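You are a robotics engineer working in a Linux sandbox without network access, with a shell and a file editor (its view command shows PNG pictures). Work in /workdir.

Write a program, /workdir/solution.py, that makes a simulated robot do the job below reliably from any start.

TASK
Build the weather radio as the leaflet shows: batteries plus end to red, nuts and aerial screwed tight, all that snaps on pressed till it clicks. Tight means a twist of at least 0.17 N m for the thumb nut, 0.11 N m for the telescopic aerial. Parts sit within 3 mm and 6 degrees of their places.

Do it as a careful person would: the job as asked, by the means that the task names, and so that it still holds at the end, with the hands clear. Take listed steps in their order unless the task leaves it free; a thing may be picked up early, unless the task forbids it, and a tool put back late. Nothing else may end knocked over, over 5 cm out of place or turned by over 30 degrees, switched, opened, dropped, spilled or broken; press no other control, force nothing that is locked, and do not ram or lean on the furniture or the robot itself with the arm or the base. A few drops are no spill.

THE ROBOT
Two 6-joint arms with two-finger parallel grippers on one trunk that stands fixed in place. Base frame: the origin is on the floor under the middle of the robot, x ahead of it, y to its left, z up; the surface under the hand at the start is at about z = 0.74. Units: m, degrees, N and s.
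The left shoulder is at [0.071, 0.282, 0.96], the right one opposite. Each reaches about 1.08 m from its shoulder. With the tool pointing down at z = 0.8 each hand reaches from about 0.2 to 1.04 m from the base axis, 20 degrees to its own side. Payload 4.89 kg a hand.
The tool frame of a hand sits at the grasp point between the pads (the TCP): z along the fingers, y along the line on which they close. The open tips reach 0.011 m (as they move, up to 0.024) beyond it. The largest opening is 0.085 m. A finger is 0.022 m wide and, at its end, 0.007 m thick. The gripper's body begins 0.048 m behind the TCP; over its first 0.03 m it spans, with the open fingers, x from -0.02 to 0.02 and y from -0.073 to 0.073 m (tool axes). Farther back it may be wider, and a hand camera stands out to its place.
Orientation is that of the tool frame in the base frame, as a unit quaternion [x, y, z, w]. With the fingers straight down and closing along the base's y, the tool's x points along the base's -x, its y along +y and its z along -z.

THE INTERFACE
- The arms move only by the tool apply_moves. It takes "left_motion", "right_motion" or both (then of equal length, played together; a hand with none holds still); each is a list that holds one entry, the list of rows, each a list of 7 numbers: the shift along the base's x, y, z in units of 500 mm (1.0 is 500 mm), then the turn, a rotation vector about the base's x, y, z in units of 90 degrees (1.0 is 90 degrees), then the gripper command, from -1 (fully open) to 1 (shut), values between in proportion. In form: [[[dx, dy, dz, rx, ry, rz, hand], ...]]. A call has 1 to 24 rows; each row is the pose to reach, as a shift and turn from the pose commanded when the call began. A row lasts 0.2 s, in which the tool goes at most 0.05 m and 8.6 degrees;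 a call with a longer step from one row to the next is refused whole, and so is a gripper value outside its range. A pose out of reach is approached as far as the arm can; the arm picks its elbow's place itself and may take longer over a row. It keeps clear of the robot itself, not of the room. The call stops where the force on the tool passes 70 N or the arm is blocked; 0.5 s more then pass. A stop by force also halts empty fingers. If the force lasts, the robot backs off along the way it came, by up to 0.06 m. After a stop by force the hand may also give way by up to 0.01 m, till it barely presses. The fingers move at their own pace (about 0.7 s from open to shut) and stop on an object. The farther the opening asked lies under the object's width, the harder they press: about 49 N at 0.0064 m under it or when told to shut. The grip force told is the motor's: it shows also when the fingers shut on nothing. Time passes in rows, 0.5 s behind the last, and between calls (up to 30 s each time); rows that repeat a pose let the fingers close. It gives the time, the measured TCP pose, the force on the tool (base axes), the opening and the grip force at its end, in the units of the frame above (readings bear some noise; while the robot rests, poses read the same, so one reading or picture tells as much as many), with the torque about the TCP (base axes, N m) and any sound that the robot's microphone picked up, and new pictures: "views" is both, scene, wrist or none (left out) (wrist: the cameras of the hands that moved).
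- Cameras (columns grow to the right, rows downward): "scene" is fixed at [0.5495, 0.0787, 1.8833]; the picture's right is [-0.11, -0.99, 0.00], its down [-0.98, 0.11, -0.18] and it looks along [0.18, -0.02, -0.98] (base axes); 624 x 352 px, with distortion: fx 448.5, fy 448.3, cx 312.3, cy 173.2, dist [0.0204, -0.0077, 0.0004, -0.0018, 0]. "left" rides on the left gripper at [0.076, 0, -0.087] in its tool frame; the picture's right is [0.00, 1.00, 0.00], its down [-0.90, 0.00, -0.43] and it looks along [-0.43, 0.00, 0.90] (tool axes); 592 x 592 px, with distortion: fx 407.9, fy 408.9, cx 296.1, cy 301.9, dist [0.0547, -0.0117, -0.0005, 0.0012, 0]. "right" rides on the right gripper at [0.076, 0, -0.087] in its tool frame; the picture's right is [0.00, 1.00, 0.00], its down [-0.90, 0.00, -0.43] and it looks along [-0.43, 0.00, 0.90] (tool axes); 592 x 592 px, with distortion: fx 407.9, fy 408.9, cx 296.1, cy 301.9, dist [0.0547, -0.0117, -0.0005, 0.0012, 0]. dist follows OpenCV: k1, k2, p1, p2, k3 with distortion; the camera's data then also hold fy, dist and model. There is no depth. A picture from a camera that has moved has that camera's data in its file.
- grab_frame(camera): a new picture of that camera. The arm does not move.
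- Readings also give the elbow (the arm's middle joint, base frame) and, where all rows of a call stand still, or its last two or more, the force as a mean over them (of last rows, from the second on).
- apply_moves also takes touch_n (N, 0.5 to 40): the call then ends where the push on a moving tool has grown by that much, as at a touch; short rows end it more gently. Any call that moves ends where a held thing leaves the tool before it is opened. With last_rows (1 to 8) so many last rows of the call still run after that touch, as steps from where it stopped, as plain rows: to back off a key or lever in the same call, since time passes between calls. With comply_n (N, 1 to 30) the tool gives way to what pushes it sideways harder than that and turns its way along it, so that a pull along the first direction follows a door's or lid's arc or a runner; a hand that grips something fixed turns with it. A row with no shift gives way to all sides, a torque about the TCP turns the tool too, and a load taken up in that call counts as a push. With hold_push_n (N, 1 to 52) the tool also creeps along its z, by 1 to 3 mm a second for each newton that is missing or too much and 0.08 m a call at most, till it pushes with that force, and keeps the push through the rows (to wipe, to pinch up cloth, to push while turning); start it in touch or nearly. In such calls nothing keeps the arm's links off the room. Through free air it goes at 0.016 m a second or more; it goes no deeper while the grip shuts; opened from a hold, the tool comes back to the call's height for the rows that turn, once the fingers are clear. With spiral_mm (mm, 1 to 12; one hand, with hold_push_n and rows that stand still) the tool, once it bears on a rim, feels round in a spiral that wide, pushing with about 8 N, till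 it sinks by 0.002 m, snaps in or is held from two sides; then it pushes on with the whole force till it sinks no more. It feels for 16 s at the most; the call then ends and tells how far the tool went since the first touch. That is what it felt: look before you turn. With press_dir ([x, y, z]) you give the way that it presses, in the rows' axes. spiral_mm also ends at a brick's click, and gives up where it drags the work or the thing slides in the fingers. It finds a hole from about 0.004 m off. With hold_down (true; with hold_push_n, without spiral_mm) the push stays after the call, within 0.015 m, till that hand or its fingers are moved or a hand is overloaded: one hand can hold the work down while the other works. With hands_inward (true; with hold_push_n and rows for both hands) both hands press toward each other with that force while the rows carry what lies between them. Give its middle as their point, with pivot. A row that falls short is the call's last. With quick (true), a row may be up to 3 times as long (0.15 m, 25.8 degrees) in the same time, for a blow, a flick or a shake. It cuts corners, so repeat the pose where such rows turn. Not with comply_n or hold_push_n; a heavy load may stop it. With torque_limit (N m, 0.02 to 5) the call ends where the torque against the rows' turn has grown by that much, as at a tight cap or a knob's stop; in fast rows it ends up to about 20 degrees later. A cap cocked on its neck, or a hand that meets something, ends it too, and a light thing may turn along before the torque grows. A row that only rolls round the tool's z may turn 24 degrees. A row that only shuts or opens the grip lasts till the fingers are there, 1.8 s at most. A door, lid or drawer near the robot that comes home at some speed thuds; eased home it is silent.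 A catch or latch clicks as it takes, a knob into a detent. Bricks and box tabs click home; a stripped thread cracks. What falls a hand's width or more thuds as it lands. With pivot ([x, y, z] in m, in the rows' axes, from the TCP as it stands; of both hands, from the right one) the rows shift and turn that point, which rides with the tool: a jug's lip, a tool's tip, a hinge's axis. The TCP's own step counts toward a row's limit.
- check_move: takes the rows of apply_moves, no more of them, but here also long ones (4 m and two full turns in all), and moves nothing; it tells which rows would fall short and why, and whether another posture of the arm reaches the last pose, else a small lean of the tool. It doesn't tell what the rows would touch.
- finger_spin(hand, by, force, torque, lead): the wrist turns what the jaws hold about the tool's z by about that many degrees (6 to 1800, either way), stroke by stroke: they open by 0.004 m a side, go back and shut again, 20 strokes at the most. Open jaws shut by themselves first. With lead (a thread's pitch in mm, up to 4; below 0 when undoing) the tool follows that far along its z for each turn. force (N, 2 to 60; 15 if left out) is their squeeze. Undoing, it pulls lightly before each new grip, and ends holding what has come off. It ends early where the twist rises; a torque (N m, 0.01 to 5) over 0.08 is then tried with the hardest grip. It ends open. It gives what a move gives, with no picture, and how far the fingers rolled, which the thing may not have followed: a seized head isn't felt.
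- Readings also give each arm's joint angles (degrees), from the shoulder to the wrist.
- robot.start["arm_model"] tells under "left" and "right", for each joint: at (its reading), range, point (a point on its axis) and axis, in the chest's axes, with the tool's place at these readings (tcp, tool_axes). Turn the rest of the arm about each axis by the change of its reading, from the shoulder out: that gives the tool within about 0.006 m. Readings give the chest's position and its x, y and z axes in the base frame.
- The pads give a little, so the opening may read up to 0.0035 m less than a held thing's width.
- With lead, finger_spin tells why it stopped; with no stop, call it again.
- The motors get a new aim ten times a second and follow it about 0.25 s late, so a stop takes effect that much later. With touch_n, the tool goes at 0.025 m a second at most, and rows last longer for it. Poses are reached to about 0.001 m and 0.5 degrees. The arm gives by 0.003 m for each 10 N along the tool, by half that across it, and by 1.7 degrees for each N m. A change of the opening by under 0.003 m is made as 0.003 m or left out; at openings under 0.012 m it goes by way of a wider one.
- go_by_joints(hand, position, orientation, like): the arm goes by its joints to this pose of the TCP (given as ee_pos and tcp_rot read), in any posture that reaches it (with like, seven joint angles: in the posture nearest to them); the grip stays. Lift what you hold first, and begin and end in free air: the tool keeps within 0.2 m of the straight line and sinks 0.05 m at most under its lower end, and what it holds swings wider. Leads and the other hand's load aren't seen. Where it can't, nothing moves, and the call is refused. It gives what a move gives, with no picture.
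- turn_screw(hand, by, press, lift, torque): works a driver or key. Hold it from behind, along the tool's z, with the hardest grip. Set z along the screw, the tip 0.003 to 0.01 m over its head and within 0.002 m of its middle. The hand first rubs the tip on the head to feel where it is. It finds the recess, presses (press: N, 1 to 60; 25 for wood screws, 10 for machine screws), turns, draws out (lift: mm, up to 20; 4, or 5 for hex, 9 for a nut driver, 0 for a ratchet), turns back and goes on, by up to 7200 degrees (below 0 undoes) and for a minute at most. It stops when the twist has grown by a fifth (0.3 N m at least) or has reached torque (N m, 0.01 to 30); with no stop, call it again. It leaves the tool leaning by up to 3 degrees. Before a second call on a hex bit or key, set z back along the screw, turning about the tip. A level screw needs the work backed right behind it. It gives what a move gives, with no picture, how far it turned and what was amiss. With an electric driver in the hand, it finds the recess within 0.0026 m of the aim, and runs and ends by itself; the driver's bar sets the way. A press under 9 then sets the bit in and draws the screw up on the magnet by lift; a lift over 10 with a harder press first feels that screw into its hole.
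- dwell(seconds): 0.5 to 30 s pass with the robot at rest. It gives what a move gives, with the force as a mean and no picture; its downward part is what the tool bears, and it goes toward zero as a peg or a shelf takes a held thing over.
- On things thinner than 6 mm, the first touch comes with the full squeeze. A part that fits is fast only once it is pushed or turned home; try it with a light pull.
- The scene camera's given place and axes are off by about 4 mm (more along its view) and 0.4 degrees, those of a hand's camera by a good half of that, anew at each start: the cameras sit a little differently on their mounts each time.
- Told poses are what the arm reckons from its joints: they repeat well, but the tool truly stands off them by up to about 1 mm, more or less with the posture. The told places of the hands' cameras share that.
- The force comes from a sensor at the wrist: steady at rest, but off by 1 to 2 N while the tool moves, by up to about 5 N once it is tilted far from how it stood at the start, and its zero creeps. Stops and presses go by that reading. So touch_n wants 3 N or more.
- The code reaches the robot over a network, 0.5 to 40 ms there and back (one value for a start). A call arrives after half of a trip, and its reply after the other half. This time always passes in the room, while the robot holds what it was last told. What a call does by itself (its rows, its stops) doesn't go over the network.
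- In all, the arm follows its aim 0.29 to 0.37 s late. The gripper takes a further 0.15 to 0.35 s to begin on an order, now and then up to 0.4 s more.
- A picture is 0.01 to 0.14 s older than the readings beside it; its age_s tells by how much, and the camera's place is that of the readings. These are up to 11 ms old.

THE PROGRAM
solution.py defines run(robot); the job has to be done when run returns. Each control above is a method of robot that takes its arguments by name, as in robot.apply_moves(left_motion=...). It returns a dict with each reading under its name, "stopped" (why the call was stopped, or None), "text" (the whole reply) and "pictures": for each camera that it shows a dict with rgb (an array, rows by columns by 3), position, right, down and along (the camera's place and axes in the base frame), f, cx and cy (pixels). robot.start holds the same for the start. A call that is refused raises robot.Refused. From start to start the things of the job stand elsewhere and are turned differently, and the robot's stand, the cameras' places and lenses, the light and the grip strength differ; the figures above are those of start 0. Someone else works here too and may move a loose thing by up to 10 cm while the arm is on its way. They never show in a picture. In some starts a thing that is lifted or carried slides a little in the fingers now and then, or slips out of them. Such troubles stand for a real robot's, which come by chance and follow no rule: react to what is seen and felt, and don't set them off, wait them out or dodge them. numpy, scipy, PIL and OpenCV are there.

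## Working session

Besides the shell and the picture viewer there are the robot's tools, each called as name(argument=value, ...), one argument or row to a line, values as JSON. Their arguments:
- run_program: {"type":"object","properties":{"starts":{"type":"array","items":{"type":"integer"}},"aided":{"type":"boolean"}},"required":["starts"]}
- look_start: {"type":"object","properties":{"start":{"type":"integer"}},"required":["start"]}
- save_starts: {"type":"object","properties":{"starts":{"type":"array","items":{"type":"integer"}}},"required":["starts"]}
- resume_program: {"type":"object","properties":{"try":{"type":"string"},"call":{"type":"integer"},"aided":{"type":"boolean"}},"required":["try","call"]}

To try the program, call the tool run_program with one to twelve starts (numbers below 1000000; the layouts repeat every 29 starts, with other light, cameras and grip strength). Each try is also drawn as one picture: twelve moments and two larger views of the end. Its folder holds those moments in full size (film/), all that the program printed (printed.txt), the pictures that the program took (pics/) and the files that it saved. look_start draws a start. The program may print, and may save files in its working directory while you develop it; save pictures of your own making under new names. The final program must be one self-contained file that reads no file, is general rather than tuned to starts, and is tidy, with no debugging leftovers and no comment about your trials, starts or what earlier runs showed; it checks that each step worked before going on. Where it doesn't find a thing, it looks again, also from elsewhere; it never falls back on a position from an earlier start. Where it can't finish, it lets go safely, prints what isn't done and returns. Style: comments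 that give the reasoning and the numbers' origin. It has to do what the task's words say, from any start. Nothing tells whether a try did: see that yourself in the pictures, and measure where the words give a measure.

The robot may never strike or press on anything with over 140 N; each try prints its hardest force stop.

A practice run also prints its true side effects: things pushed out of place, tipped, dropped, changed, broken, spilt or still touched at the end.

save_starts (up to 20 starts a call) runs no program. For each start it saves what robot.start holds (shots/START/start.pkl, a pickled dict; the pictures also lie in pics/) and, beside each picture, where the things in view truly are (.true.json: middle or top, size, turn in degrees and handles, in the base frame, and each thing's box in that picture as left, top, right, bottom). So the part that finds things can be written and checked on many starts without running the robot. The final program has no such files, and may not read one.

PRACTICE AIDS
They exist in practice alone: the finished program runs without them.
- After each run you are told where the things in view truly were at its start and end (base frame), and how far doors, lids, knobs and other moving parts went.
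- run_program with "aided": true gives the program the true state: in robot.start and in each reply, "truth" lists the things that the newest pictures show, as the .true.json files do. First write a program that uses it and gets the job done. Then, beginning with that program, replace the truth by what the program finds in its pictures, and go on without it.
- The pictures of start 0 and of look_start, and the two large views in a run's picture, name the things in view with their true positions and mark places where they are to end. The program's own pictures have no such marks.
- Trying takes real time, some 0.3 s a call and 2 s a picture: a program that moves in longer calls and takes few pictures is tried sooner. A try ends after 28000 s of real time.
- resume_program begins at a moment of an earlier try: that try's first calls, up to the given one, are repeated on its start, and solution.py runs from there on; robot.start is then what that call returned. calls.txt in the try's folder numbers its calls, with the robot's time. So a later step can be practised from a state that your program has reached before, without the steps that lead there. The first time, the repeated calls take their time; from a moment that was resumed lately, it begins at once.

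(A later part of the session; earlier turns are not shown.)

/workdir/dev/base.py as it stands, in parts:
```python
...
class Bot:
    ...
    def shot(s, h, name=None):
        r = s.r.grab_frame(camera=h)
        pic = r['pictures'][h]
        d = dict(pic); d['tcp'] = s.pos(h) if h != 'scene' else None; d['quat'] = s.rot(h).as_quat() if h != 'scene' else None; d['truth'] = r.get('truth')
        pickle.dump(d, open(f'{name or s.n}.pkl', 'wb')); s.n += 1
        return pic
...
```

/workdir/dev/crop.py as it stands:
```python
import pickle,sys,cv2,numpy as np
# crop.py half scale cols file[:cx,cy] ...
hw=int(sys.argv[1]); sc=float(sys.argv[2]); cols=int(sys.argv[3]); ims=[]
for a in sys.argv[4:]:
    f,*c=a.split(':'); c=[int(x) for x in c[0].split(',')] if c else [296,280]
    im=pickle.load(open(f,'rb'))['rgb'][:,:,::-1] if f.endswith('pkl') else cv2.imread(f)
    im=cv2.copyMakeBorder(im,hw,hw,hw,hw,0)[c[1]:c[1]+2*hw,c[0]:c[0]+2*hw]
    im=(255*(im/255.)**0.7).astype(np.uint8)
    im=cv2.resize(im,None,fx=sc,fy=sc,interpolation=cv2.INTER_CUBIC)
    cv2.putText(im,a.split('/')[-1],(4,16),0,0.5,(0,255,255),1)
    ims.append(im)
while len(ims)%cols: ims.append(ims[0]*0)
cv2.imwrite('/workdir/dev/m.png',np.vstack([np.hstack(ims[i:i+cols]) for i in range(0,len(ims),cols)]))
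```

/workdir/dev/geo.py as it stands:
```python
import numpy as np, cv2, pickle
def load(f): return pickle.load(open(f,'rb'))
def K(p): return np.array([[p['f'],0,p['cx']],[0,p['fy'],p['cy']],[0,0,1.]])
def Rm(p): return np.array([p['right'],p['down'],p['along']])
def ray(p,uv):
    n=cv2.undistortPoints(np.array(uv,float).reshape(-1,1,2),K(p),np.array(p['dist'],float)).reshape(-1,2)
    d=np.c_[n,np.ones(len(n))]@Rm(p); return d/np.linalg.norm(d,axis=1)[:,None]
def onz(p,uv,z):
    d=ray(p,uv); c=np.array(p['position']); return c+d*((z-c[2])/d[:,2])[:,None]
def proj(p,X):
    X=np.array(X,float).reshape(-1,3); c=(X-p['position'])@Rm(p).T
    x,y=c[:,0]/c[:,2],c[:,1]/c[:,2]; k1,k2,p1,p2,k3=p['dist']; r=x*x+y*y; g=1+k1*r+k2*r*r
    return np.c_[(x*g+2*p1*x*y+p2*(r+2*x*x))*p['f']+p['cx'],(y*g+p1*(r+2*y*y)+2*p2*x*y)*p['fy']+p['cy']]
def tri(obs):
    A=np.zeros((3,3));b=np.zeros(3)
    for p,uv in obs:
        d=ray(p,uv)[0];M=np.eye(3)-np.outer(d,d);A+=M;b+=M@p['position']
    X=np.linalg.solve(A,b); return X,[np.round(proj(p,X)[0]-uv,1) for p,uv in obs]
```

View /workdir/dev/m1.png

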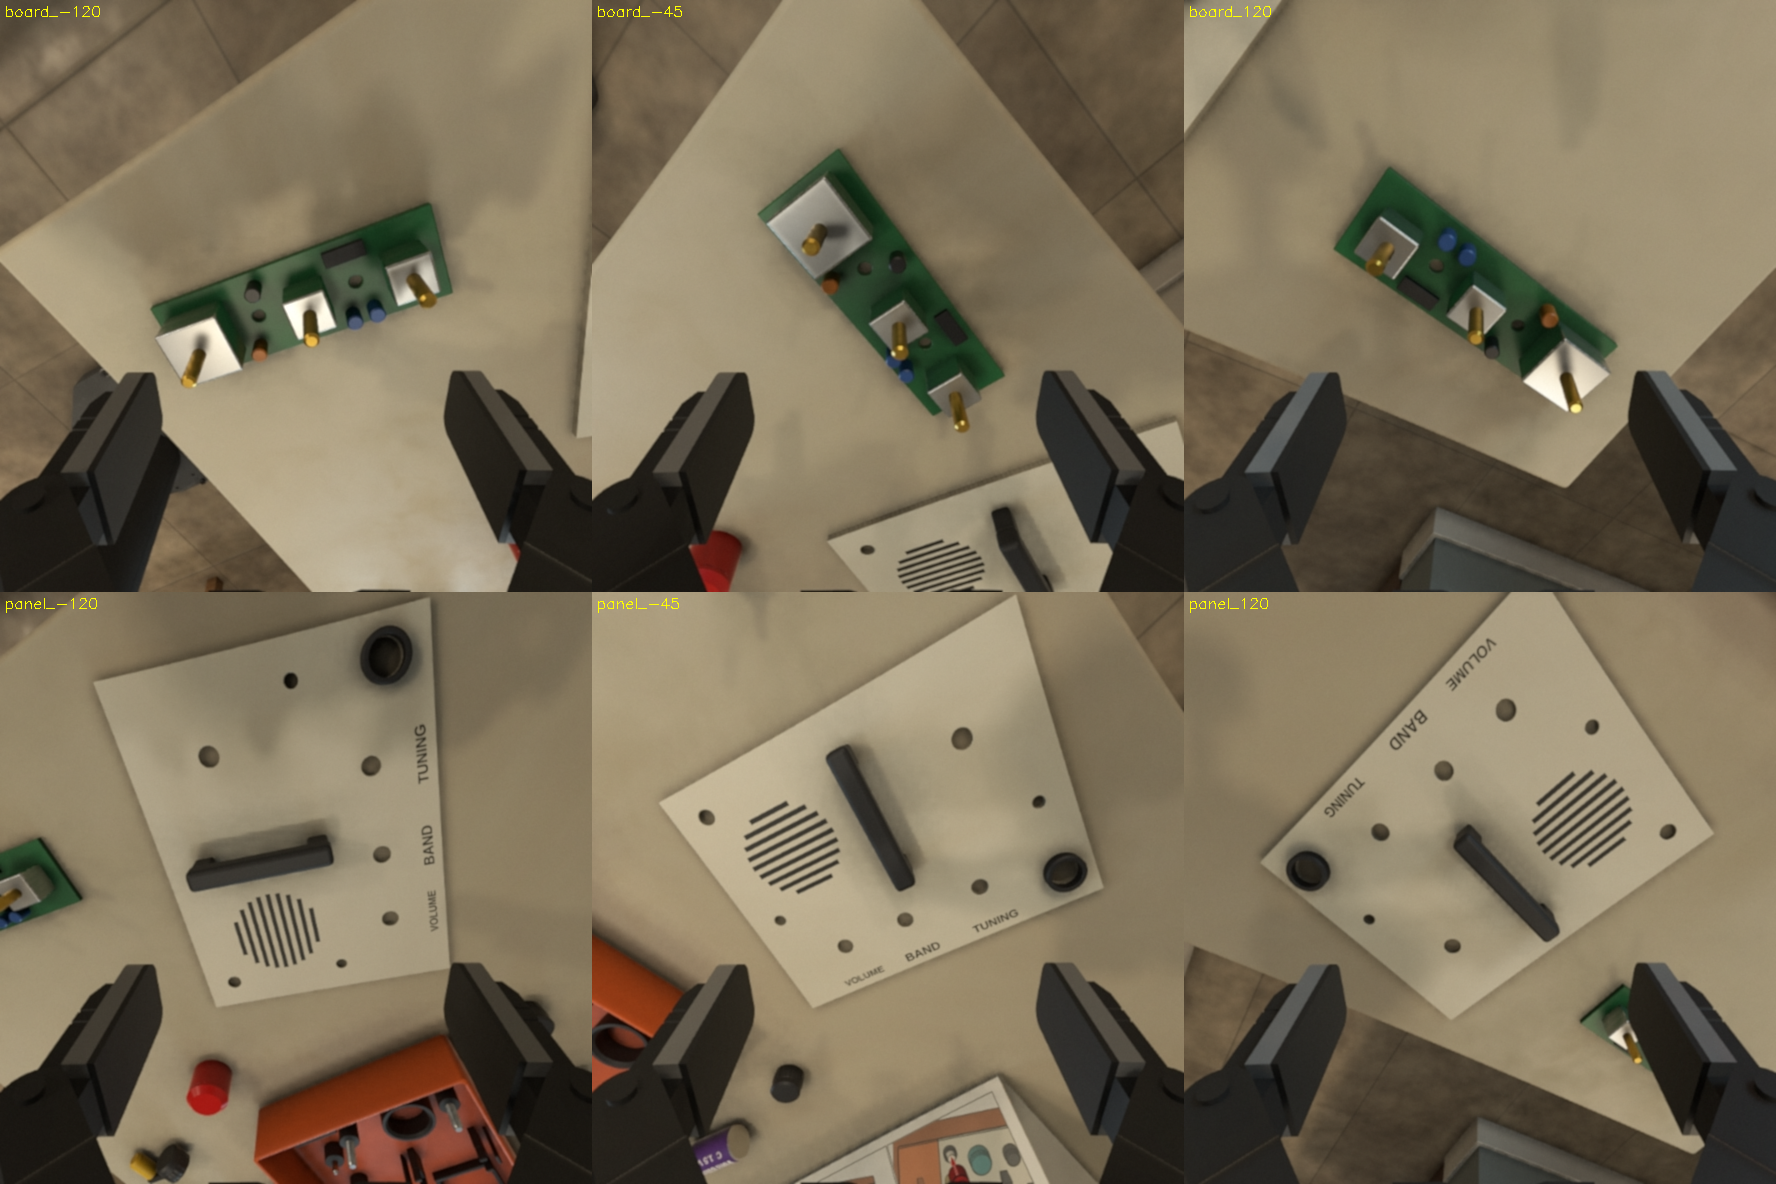

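View /workdir/dev/m.png

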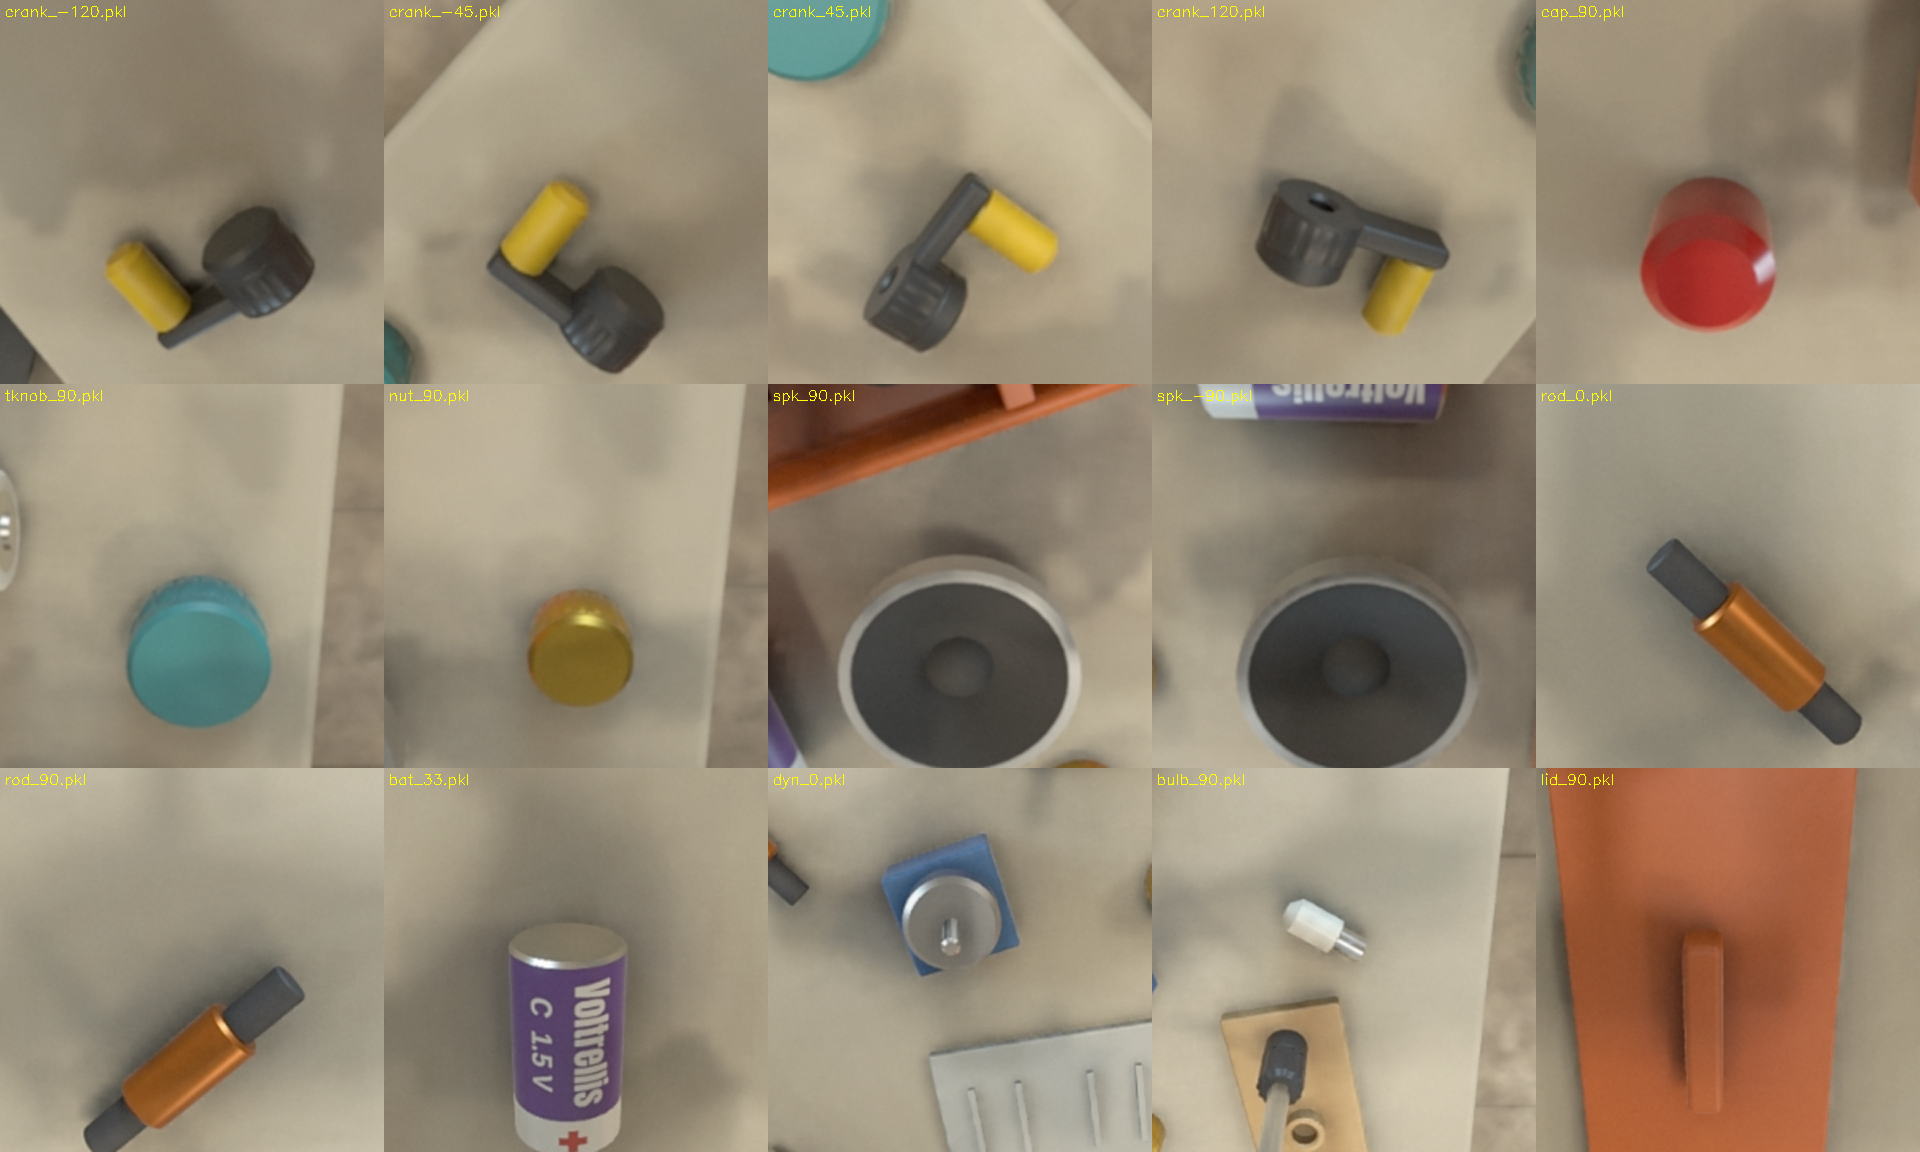

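```bash
cd /workdir/dev; cat > mos.py <<'E'
from geo import *
import sys
def ortho(p,res=0.0018,z=0.75):
    xs=np.arange(1.15,0.52,-res); ys=np.arange(0.58,-0.62,-res)
    X,Y=np.meshgrid(xs,ys,indexing='ij'); uv=proj(p,np.c_[X.ravel(),Y.ravel(),np.full(X.size,z)]).reshape(*X.shape,2).astype(np.float32)
    im=cv2.remap(p['rgb'],uv[...,0],uv[...,1],cv2.INTER_LINEAR)
    H,W=p['rgb'].shape[:2]
    ok=(uv[...,0]>0)&(uv[...,0]<W-1)&(uv[...,1]>0)&(uv[...,1]<H-1)
    if H==592: ok&=~((uv[...,1]>365)&(abs(uv[...,0]-303)>135))
    return im,ok,Y
out=[]
for s in map(int,sys.argv[1:]):
    P=load(f'../shots/{s}/start.pkl')['pictures']
    im,_,Y=ortho(P['scene'])
    for c in ['left','right']:
        a,ok,_=ortho(P[c]); im[ok]=a[ok]
    im=np.ascontiguousarray(im[:,:,::-1]); cv2.putText(im,str(s),(5,25),0,1,(0,0,255),2); out.append(im)
while len(out)%3: out.append(out[0]*0)
cv2.imwrite('m.png',np.vstack([np.hstack(out[i:i+3]) for i in range(0,len(out),3)]))
E
python3 mos.py $(seq 0 14); cp m.png m1.png; python3 mos.py $(seq 15 28)
```

```text
(no output)
```

View /workdir/dev/m1.png

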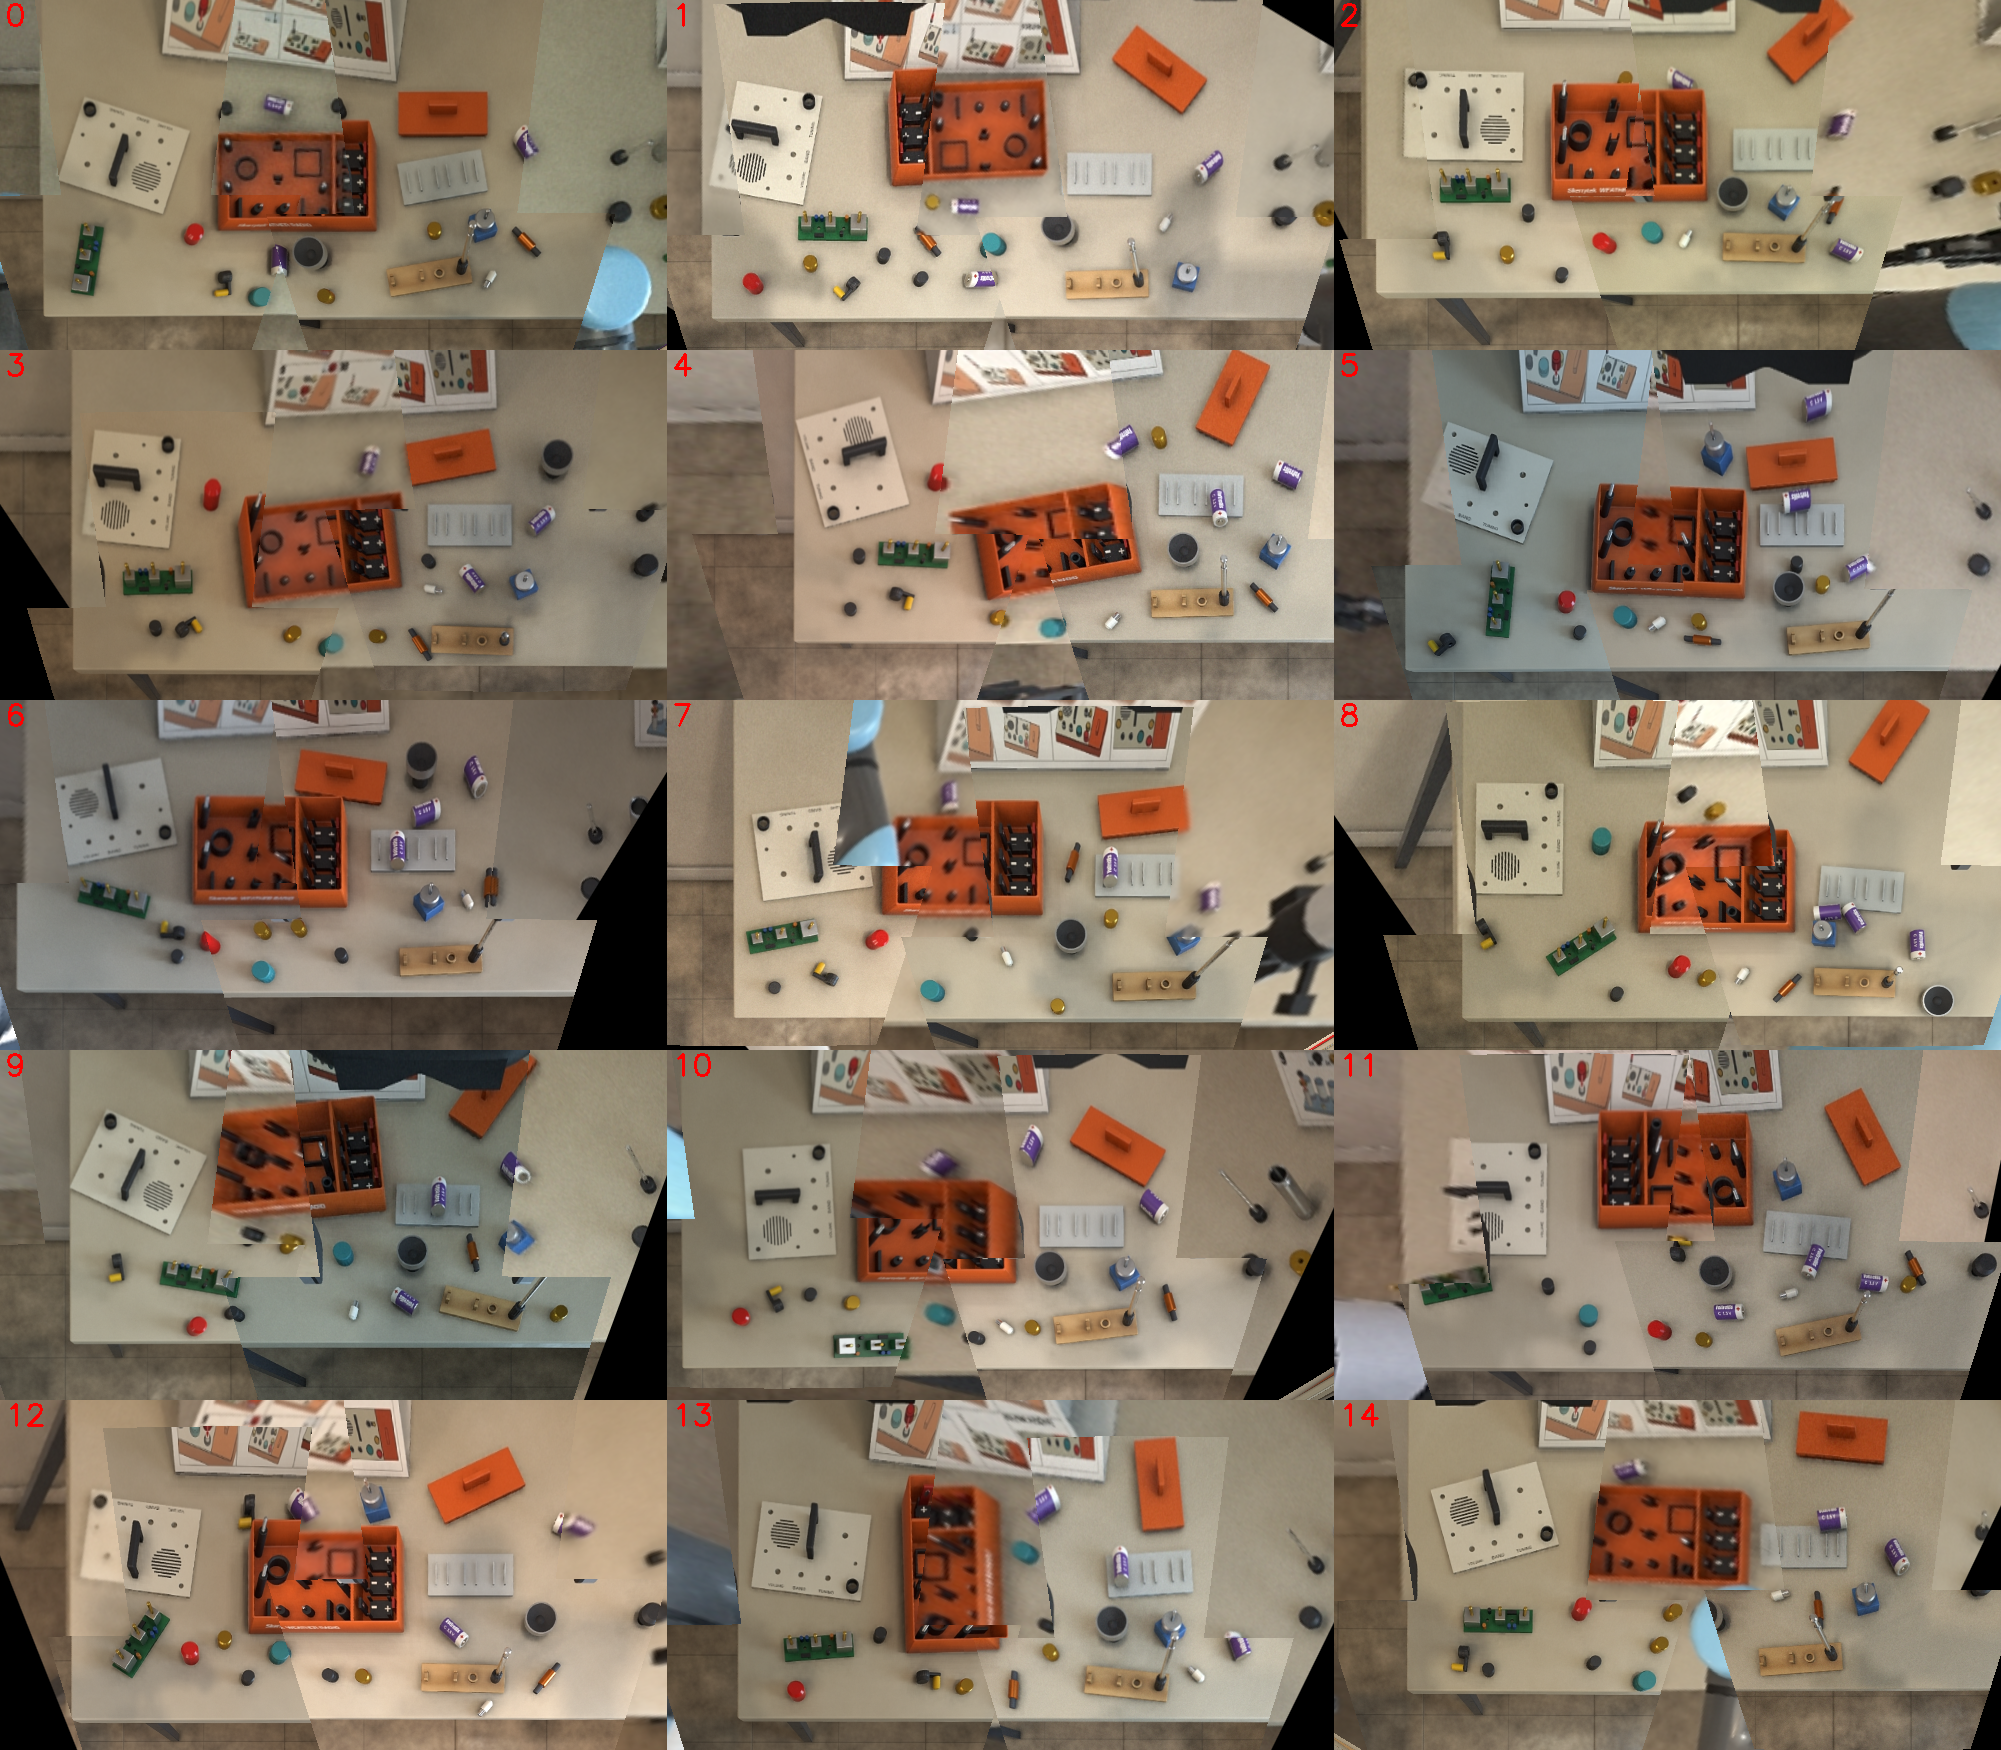

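View /workdir/dev/m.png

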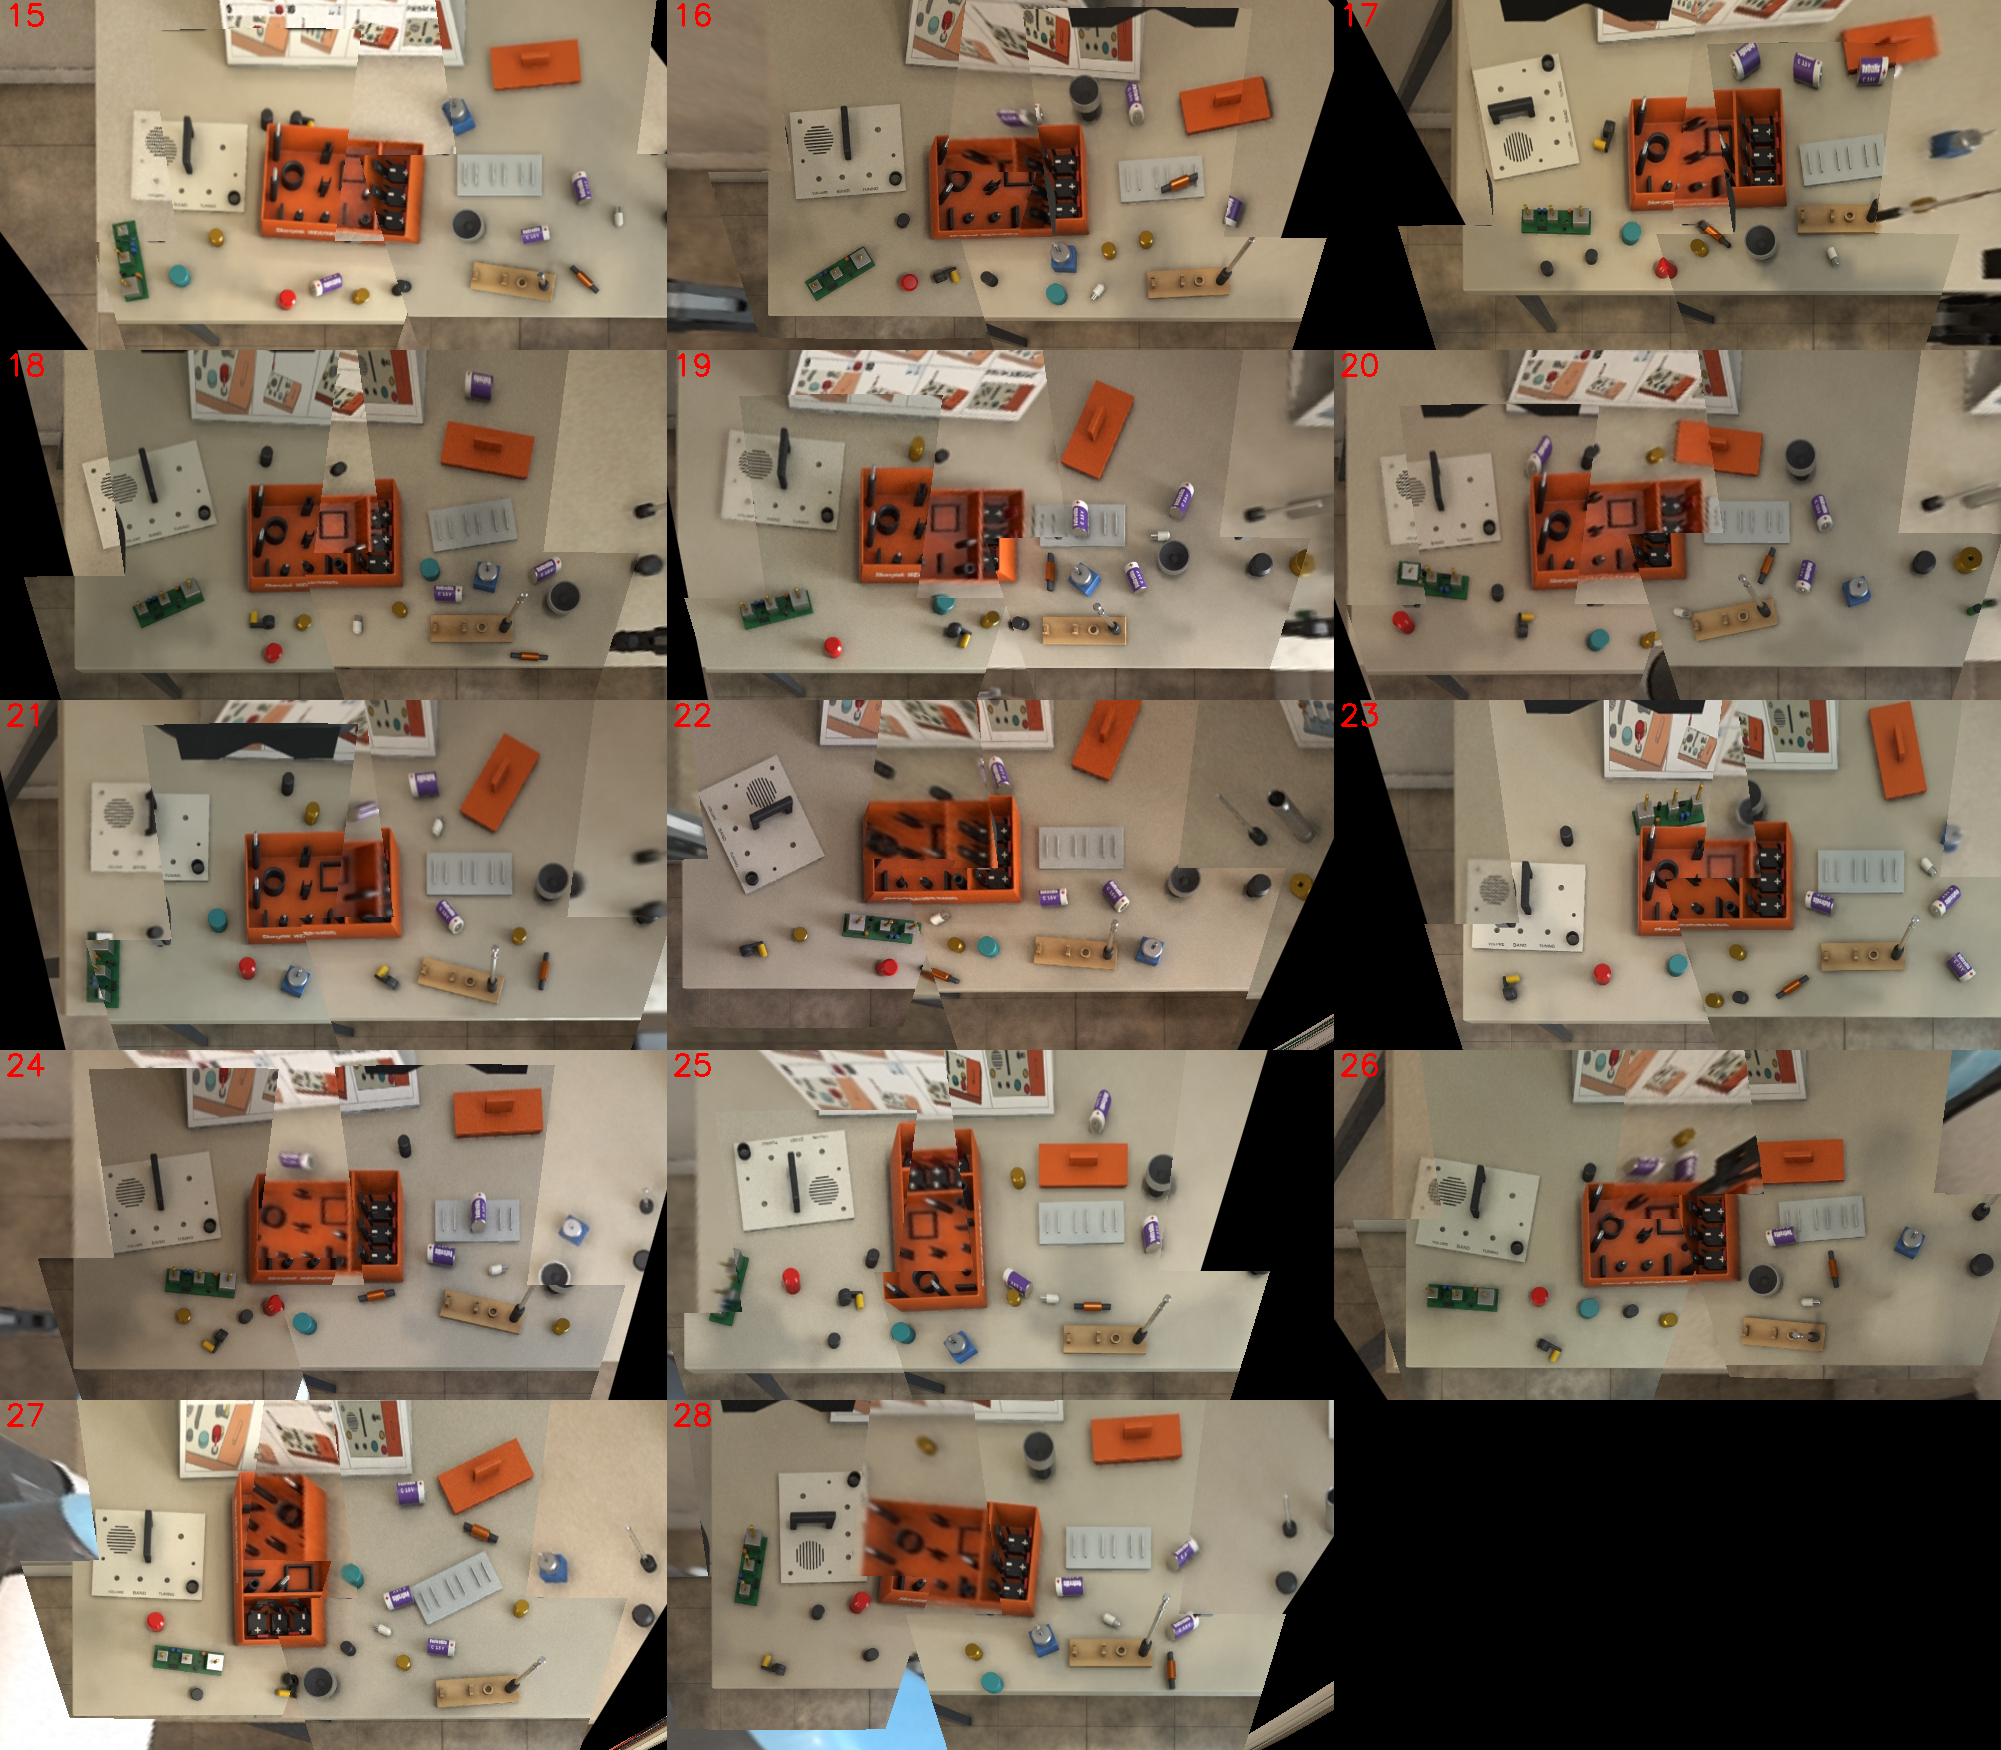

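```bash
cd /workdir/dev; cat > t1.py <<'E'
from geo import *
L=lambda n: load(f'../runs/006_start0/{n}.pkl')
A,B,C,D,E,F=[L(n) for n in ['chA_-90','chA_0','chA_90','chB_-90','chC_0','chC_90']]
def t(name,*obs):
    X,r=tri([(p,np.array([u%592,v%592],float)) for p,u,v in obs]); print(name,np.round(1000*np.array([0.045-X[1],X[0]-0.815,X[2]-0.74]),1),[list(map(float,x)) for x in r])
t('stud1',(A,266,208),(B,1026,311),(C,1510,433))
t('aer',(A,496,207),(B,1002,458))
t('ring',(A,358,264),(B,925,341),(C,1430,325))
t('pin1',(A,196,305),(B,892,197),(C,1588,296),(D,168,661))
t('pin2',(A,207,389),(B,775,198),(C,1601,190),(D,186,798))
t('stud2',(A,275,553),(D,270,996),(E,1024,897),(F,1509,1032))
t('tube',(A,189,523),(D,171,971),(E,1026,757),(F,1607,1006))
t('fr1',(A,321,404),(B,754,310),(C,1453,124),(D,327,842))
t('fr2',(A,411,404),(B,764,393),(C,1327,125),(D,437,842))
t('fr3',(A,319,475),(B,644,311),(D,324,937),(E,987,900))
t('rim',(A,63,150),(B,1098,99))
t('rim2',(A,540,147),(B,1029,462))
t('rim3',(E,736,684),(F,1707,793))
t('plus1',(E,835,789),(F,1575,841),(D,226,1045))
t('plus2',(E,841,885),(F,1476,841),(D,302,1045))
t('plus3',(E,846,963),(F,1377,841),(D,379,1045))
t('rail1',(A,149,223),(B,980,144),(C,1613,355))
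t('rail2',(A,183,429),(B,691,144),(C,1660,88),(D,161,872))
E
python3 t1.py
cat > ortho.py <<'E'
from geo import *
import sys
def ortho(p,c,yaw,z,w,h,res):
    xs=np.arange(-w/2,w/2,res); ys=np.arange(h/2,-h/2,-res); X,Y=np.meshgrid(xs,ys); a=np.radians(yaw)
    P=np.c_[c[0]+X.ravel()*np.cos(a)-Y.ravel()*np.sin(a),c[1]+X.ravel()*np.sin(a)+Y.ravel()*np.cos(a),np.full(X.size,z)]
    uv=proj(p,P).reshape(*X.shape,2).astype(np.float32)
    im=cv2.remap(p['rgb'],uv[...,0],uv[...,1],cv2.INTER_CUBIC)[:,:,::-1]
    im=(255*(im/255.)**0.7).astype(np.uint8).copy()
    for g in np.arange(-0.2,0.2,0.01):
        u=int(round((g+w/2)/res)); v=int(round((h/2-g)/res))
        for g2 in np.arange(-0.2,0.2,0.01): cv2.circle(im,(u,int(round((h/2-g2)/res))),1,(255,255,0),-1)
        cv2.putText(im,f'{g*1000:.0f}',(u-8,12),0,0.35,(255,255,0),1); cv2.putText(im,f'{g*1000:.0f}',(0,v+4),0,0.35,(255,255,0),1)
    return im
E
python3 crop.py 130 3.4 2 ../runs/006_start0/chC_0.pkl:280,270 ../runs/006_start0/chC_90.pkl:340,290 ../runs/006_start0/chA_0.pkl:230,300 ../runs/006_start0/chA_90.pkl:230,250
```

```text
stud1 [-122.4  -10.5   55.6] [[-3.1, -0.4], [-1.7, -1.0], [-3.0, 1.3]]
aer [-122.7   62.4   55. ] [[-2.1, -2.1], [-1.2, 1.8]]
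ring [-90.7  25.1  19.3] [[-4.0, -1.6], [-1.4, 1.3], [-2.5, 0.4]]
pin1 [-73.3 -44.5  25.3] [[-2.0, -0.1], [-4.6, -0.7], [-3.6, 0.3], [-1.8, -4.9]]
pin2 [-28.2 -43.8  26. ] [[-2.0, 0.8], [-4.0, -0.3], [-4.7, -0.6], [-1.8, -4.8]]
stud2 [ 44.8 -11.1  57.1] [[-1.9, 0.6], [-1.6, 0.4], [2.6, 0.8], [-3.5, -2.4]]
tube [ 45.4 -55.9  40.8] [[-0.4, 0.4], [-4.2, 1.7], [3.9, 0.7], [-4.2, -3.6]]
fr1 [-6.1 12.9  9.8] [[-1.3, 0.0], [-5.8, -0.1], [-4.3, 0.7], [-1.2, -5.5]]
fr2 [-6.3 61.7 10.5] [[-0.4, 1.1], [-2.9, -0.5], [-3.5, -0.7], [-0.9, -5.3]]
fr3 [45.4 13.8  9.5] [[0.1, -1.6], [-4.3, -0.1], [-0.0, -1.5], [0.7, 0.9]]
rim [-138.1  -76.6   42.3] [[-2.7, -1.8], [-2.7, 2.2]]
rim2 [-139.4   76.6   44.1] [[-3.5, -3.2], [-1.8, 2.6]]
rim3 [139.7 -77.8  45.3] [[0.8, 0.7], [0.8, -0.5]]
plus1 [114.1 -40.8  15. ] [[3.7, 0.2], [-3.2, -2.7], [-2.8, 1.8]]
plus2 [114.    2.3  14.9] [[3.2, -0.9], [-2.7, -2.1], [-1.6, 1.6]]
plus3 [113.7  45.7  14.5] [[2.9, -1.2], [-2.3, -1.8], [-0.9, 1.5]]
rail1 [-107.9  -62.4   18.2] [[-3.9, -1.0], [-2.3, 0.8], [-2.5, 0.3]]
rail2 [  5.5 -61.8  16.4] [[-2.3, 1.0], [-8.0, -0.3], [-8.0, -0.1], [-3.2, -6.5]]
```

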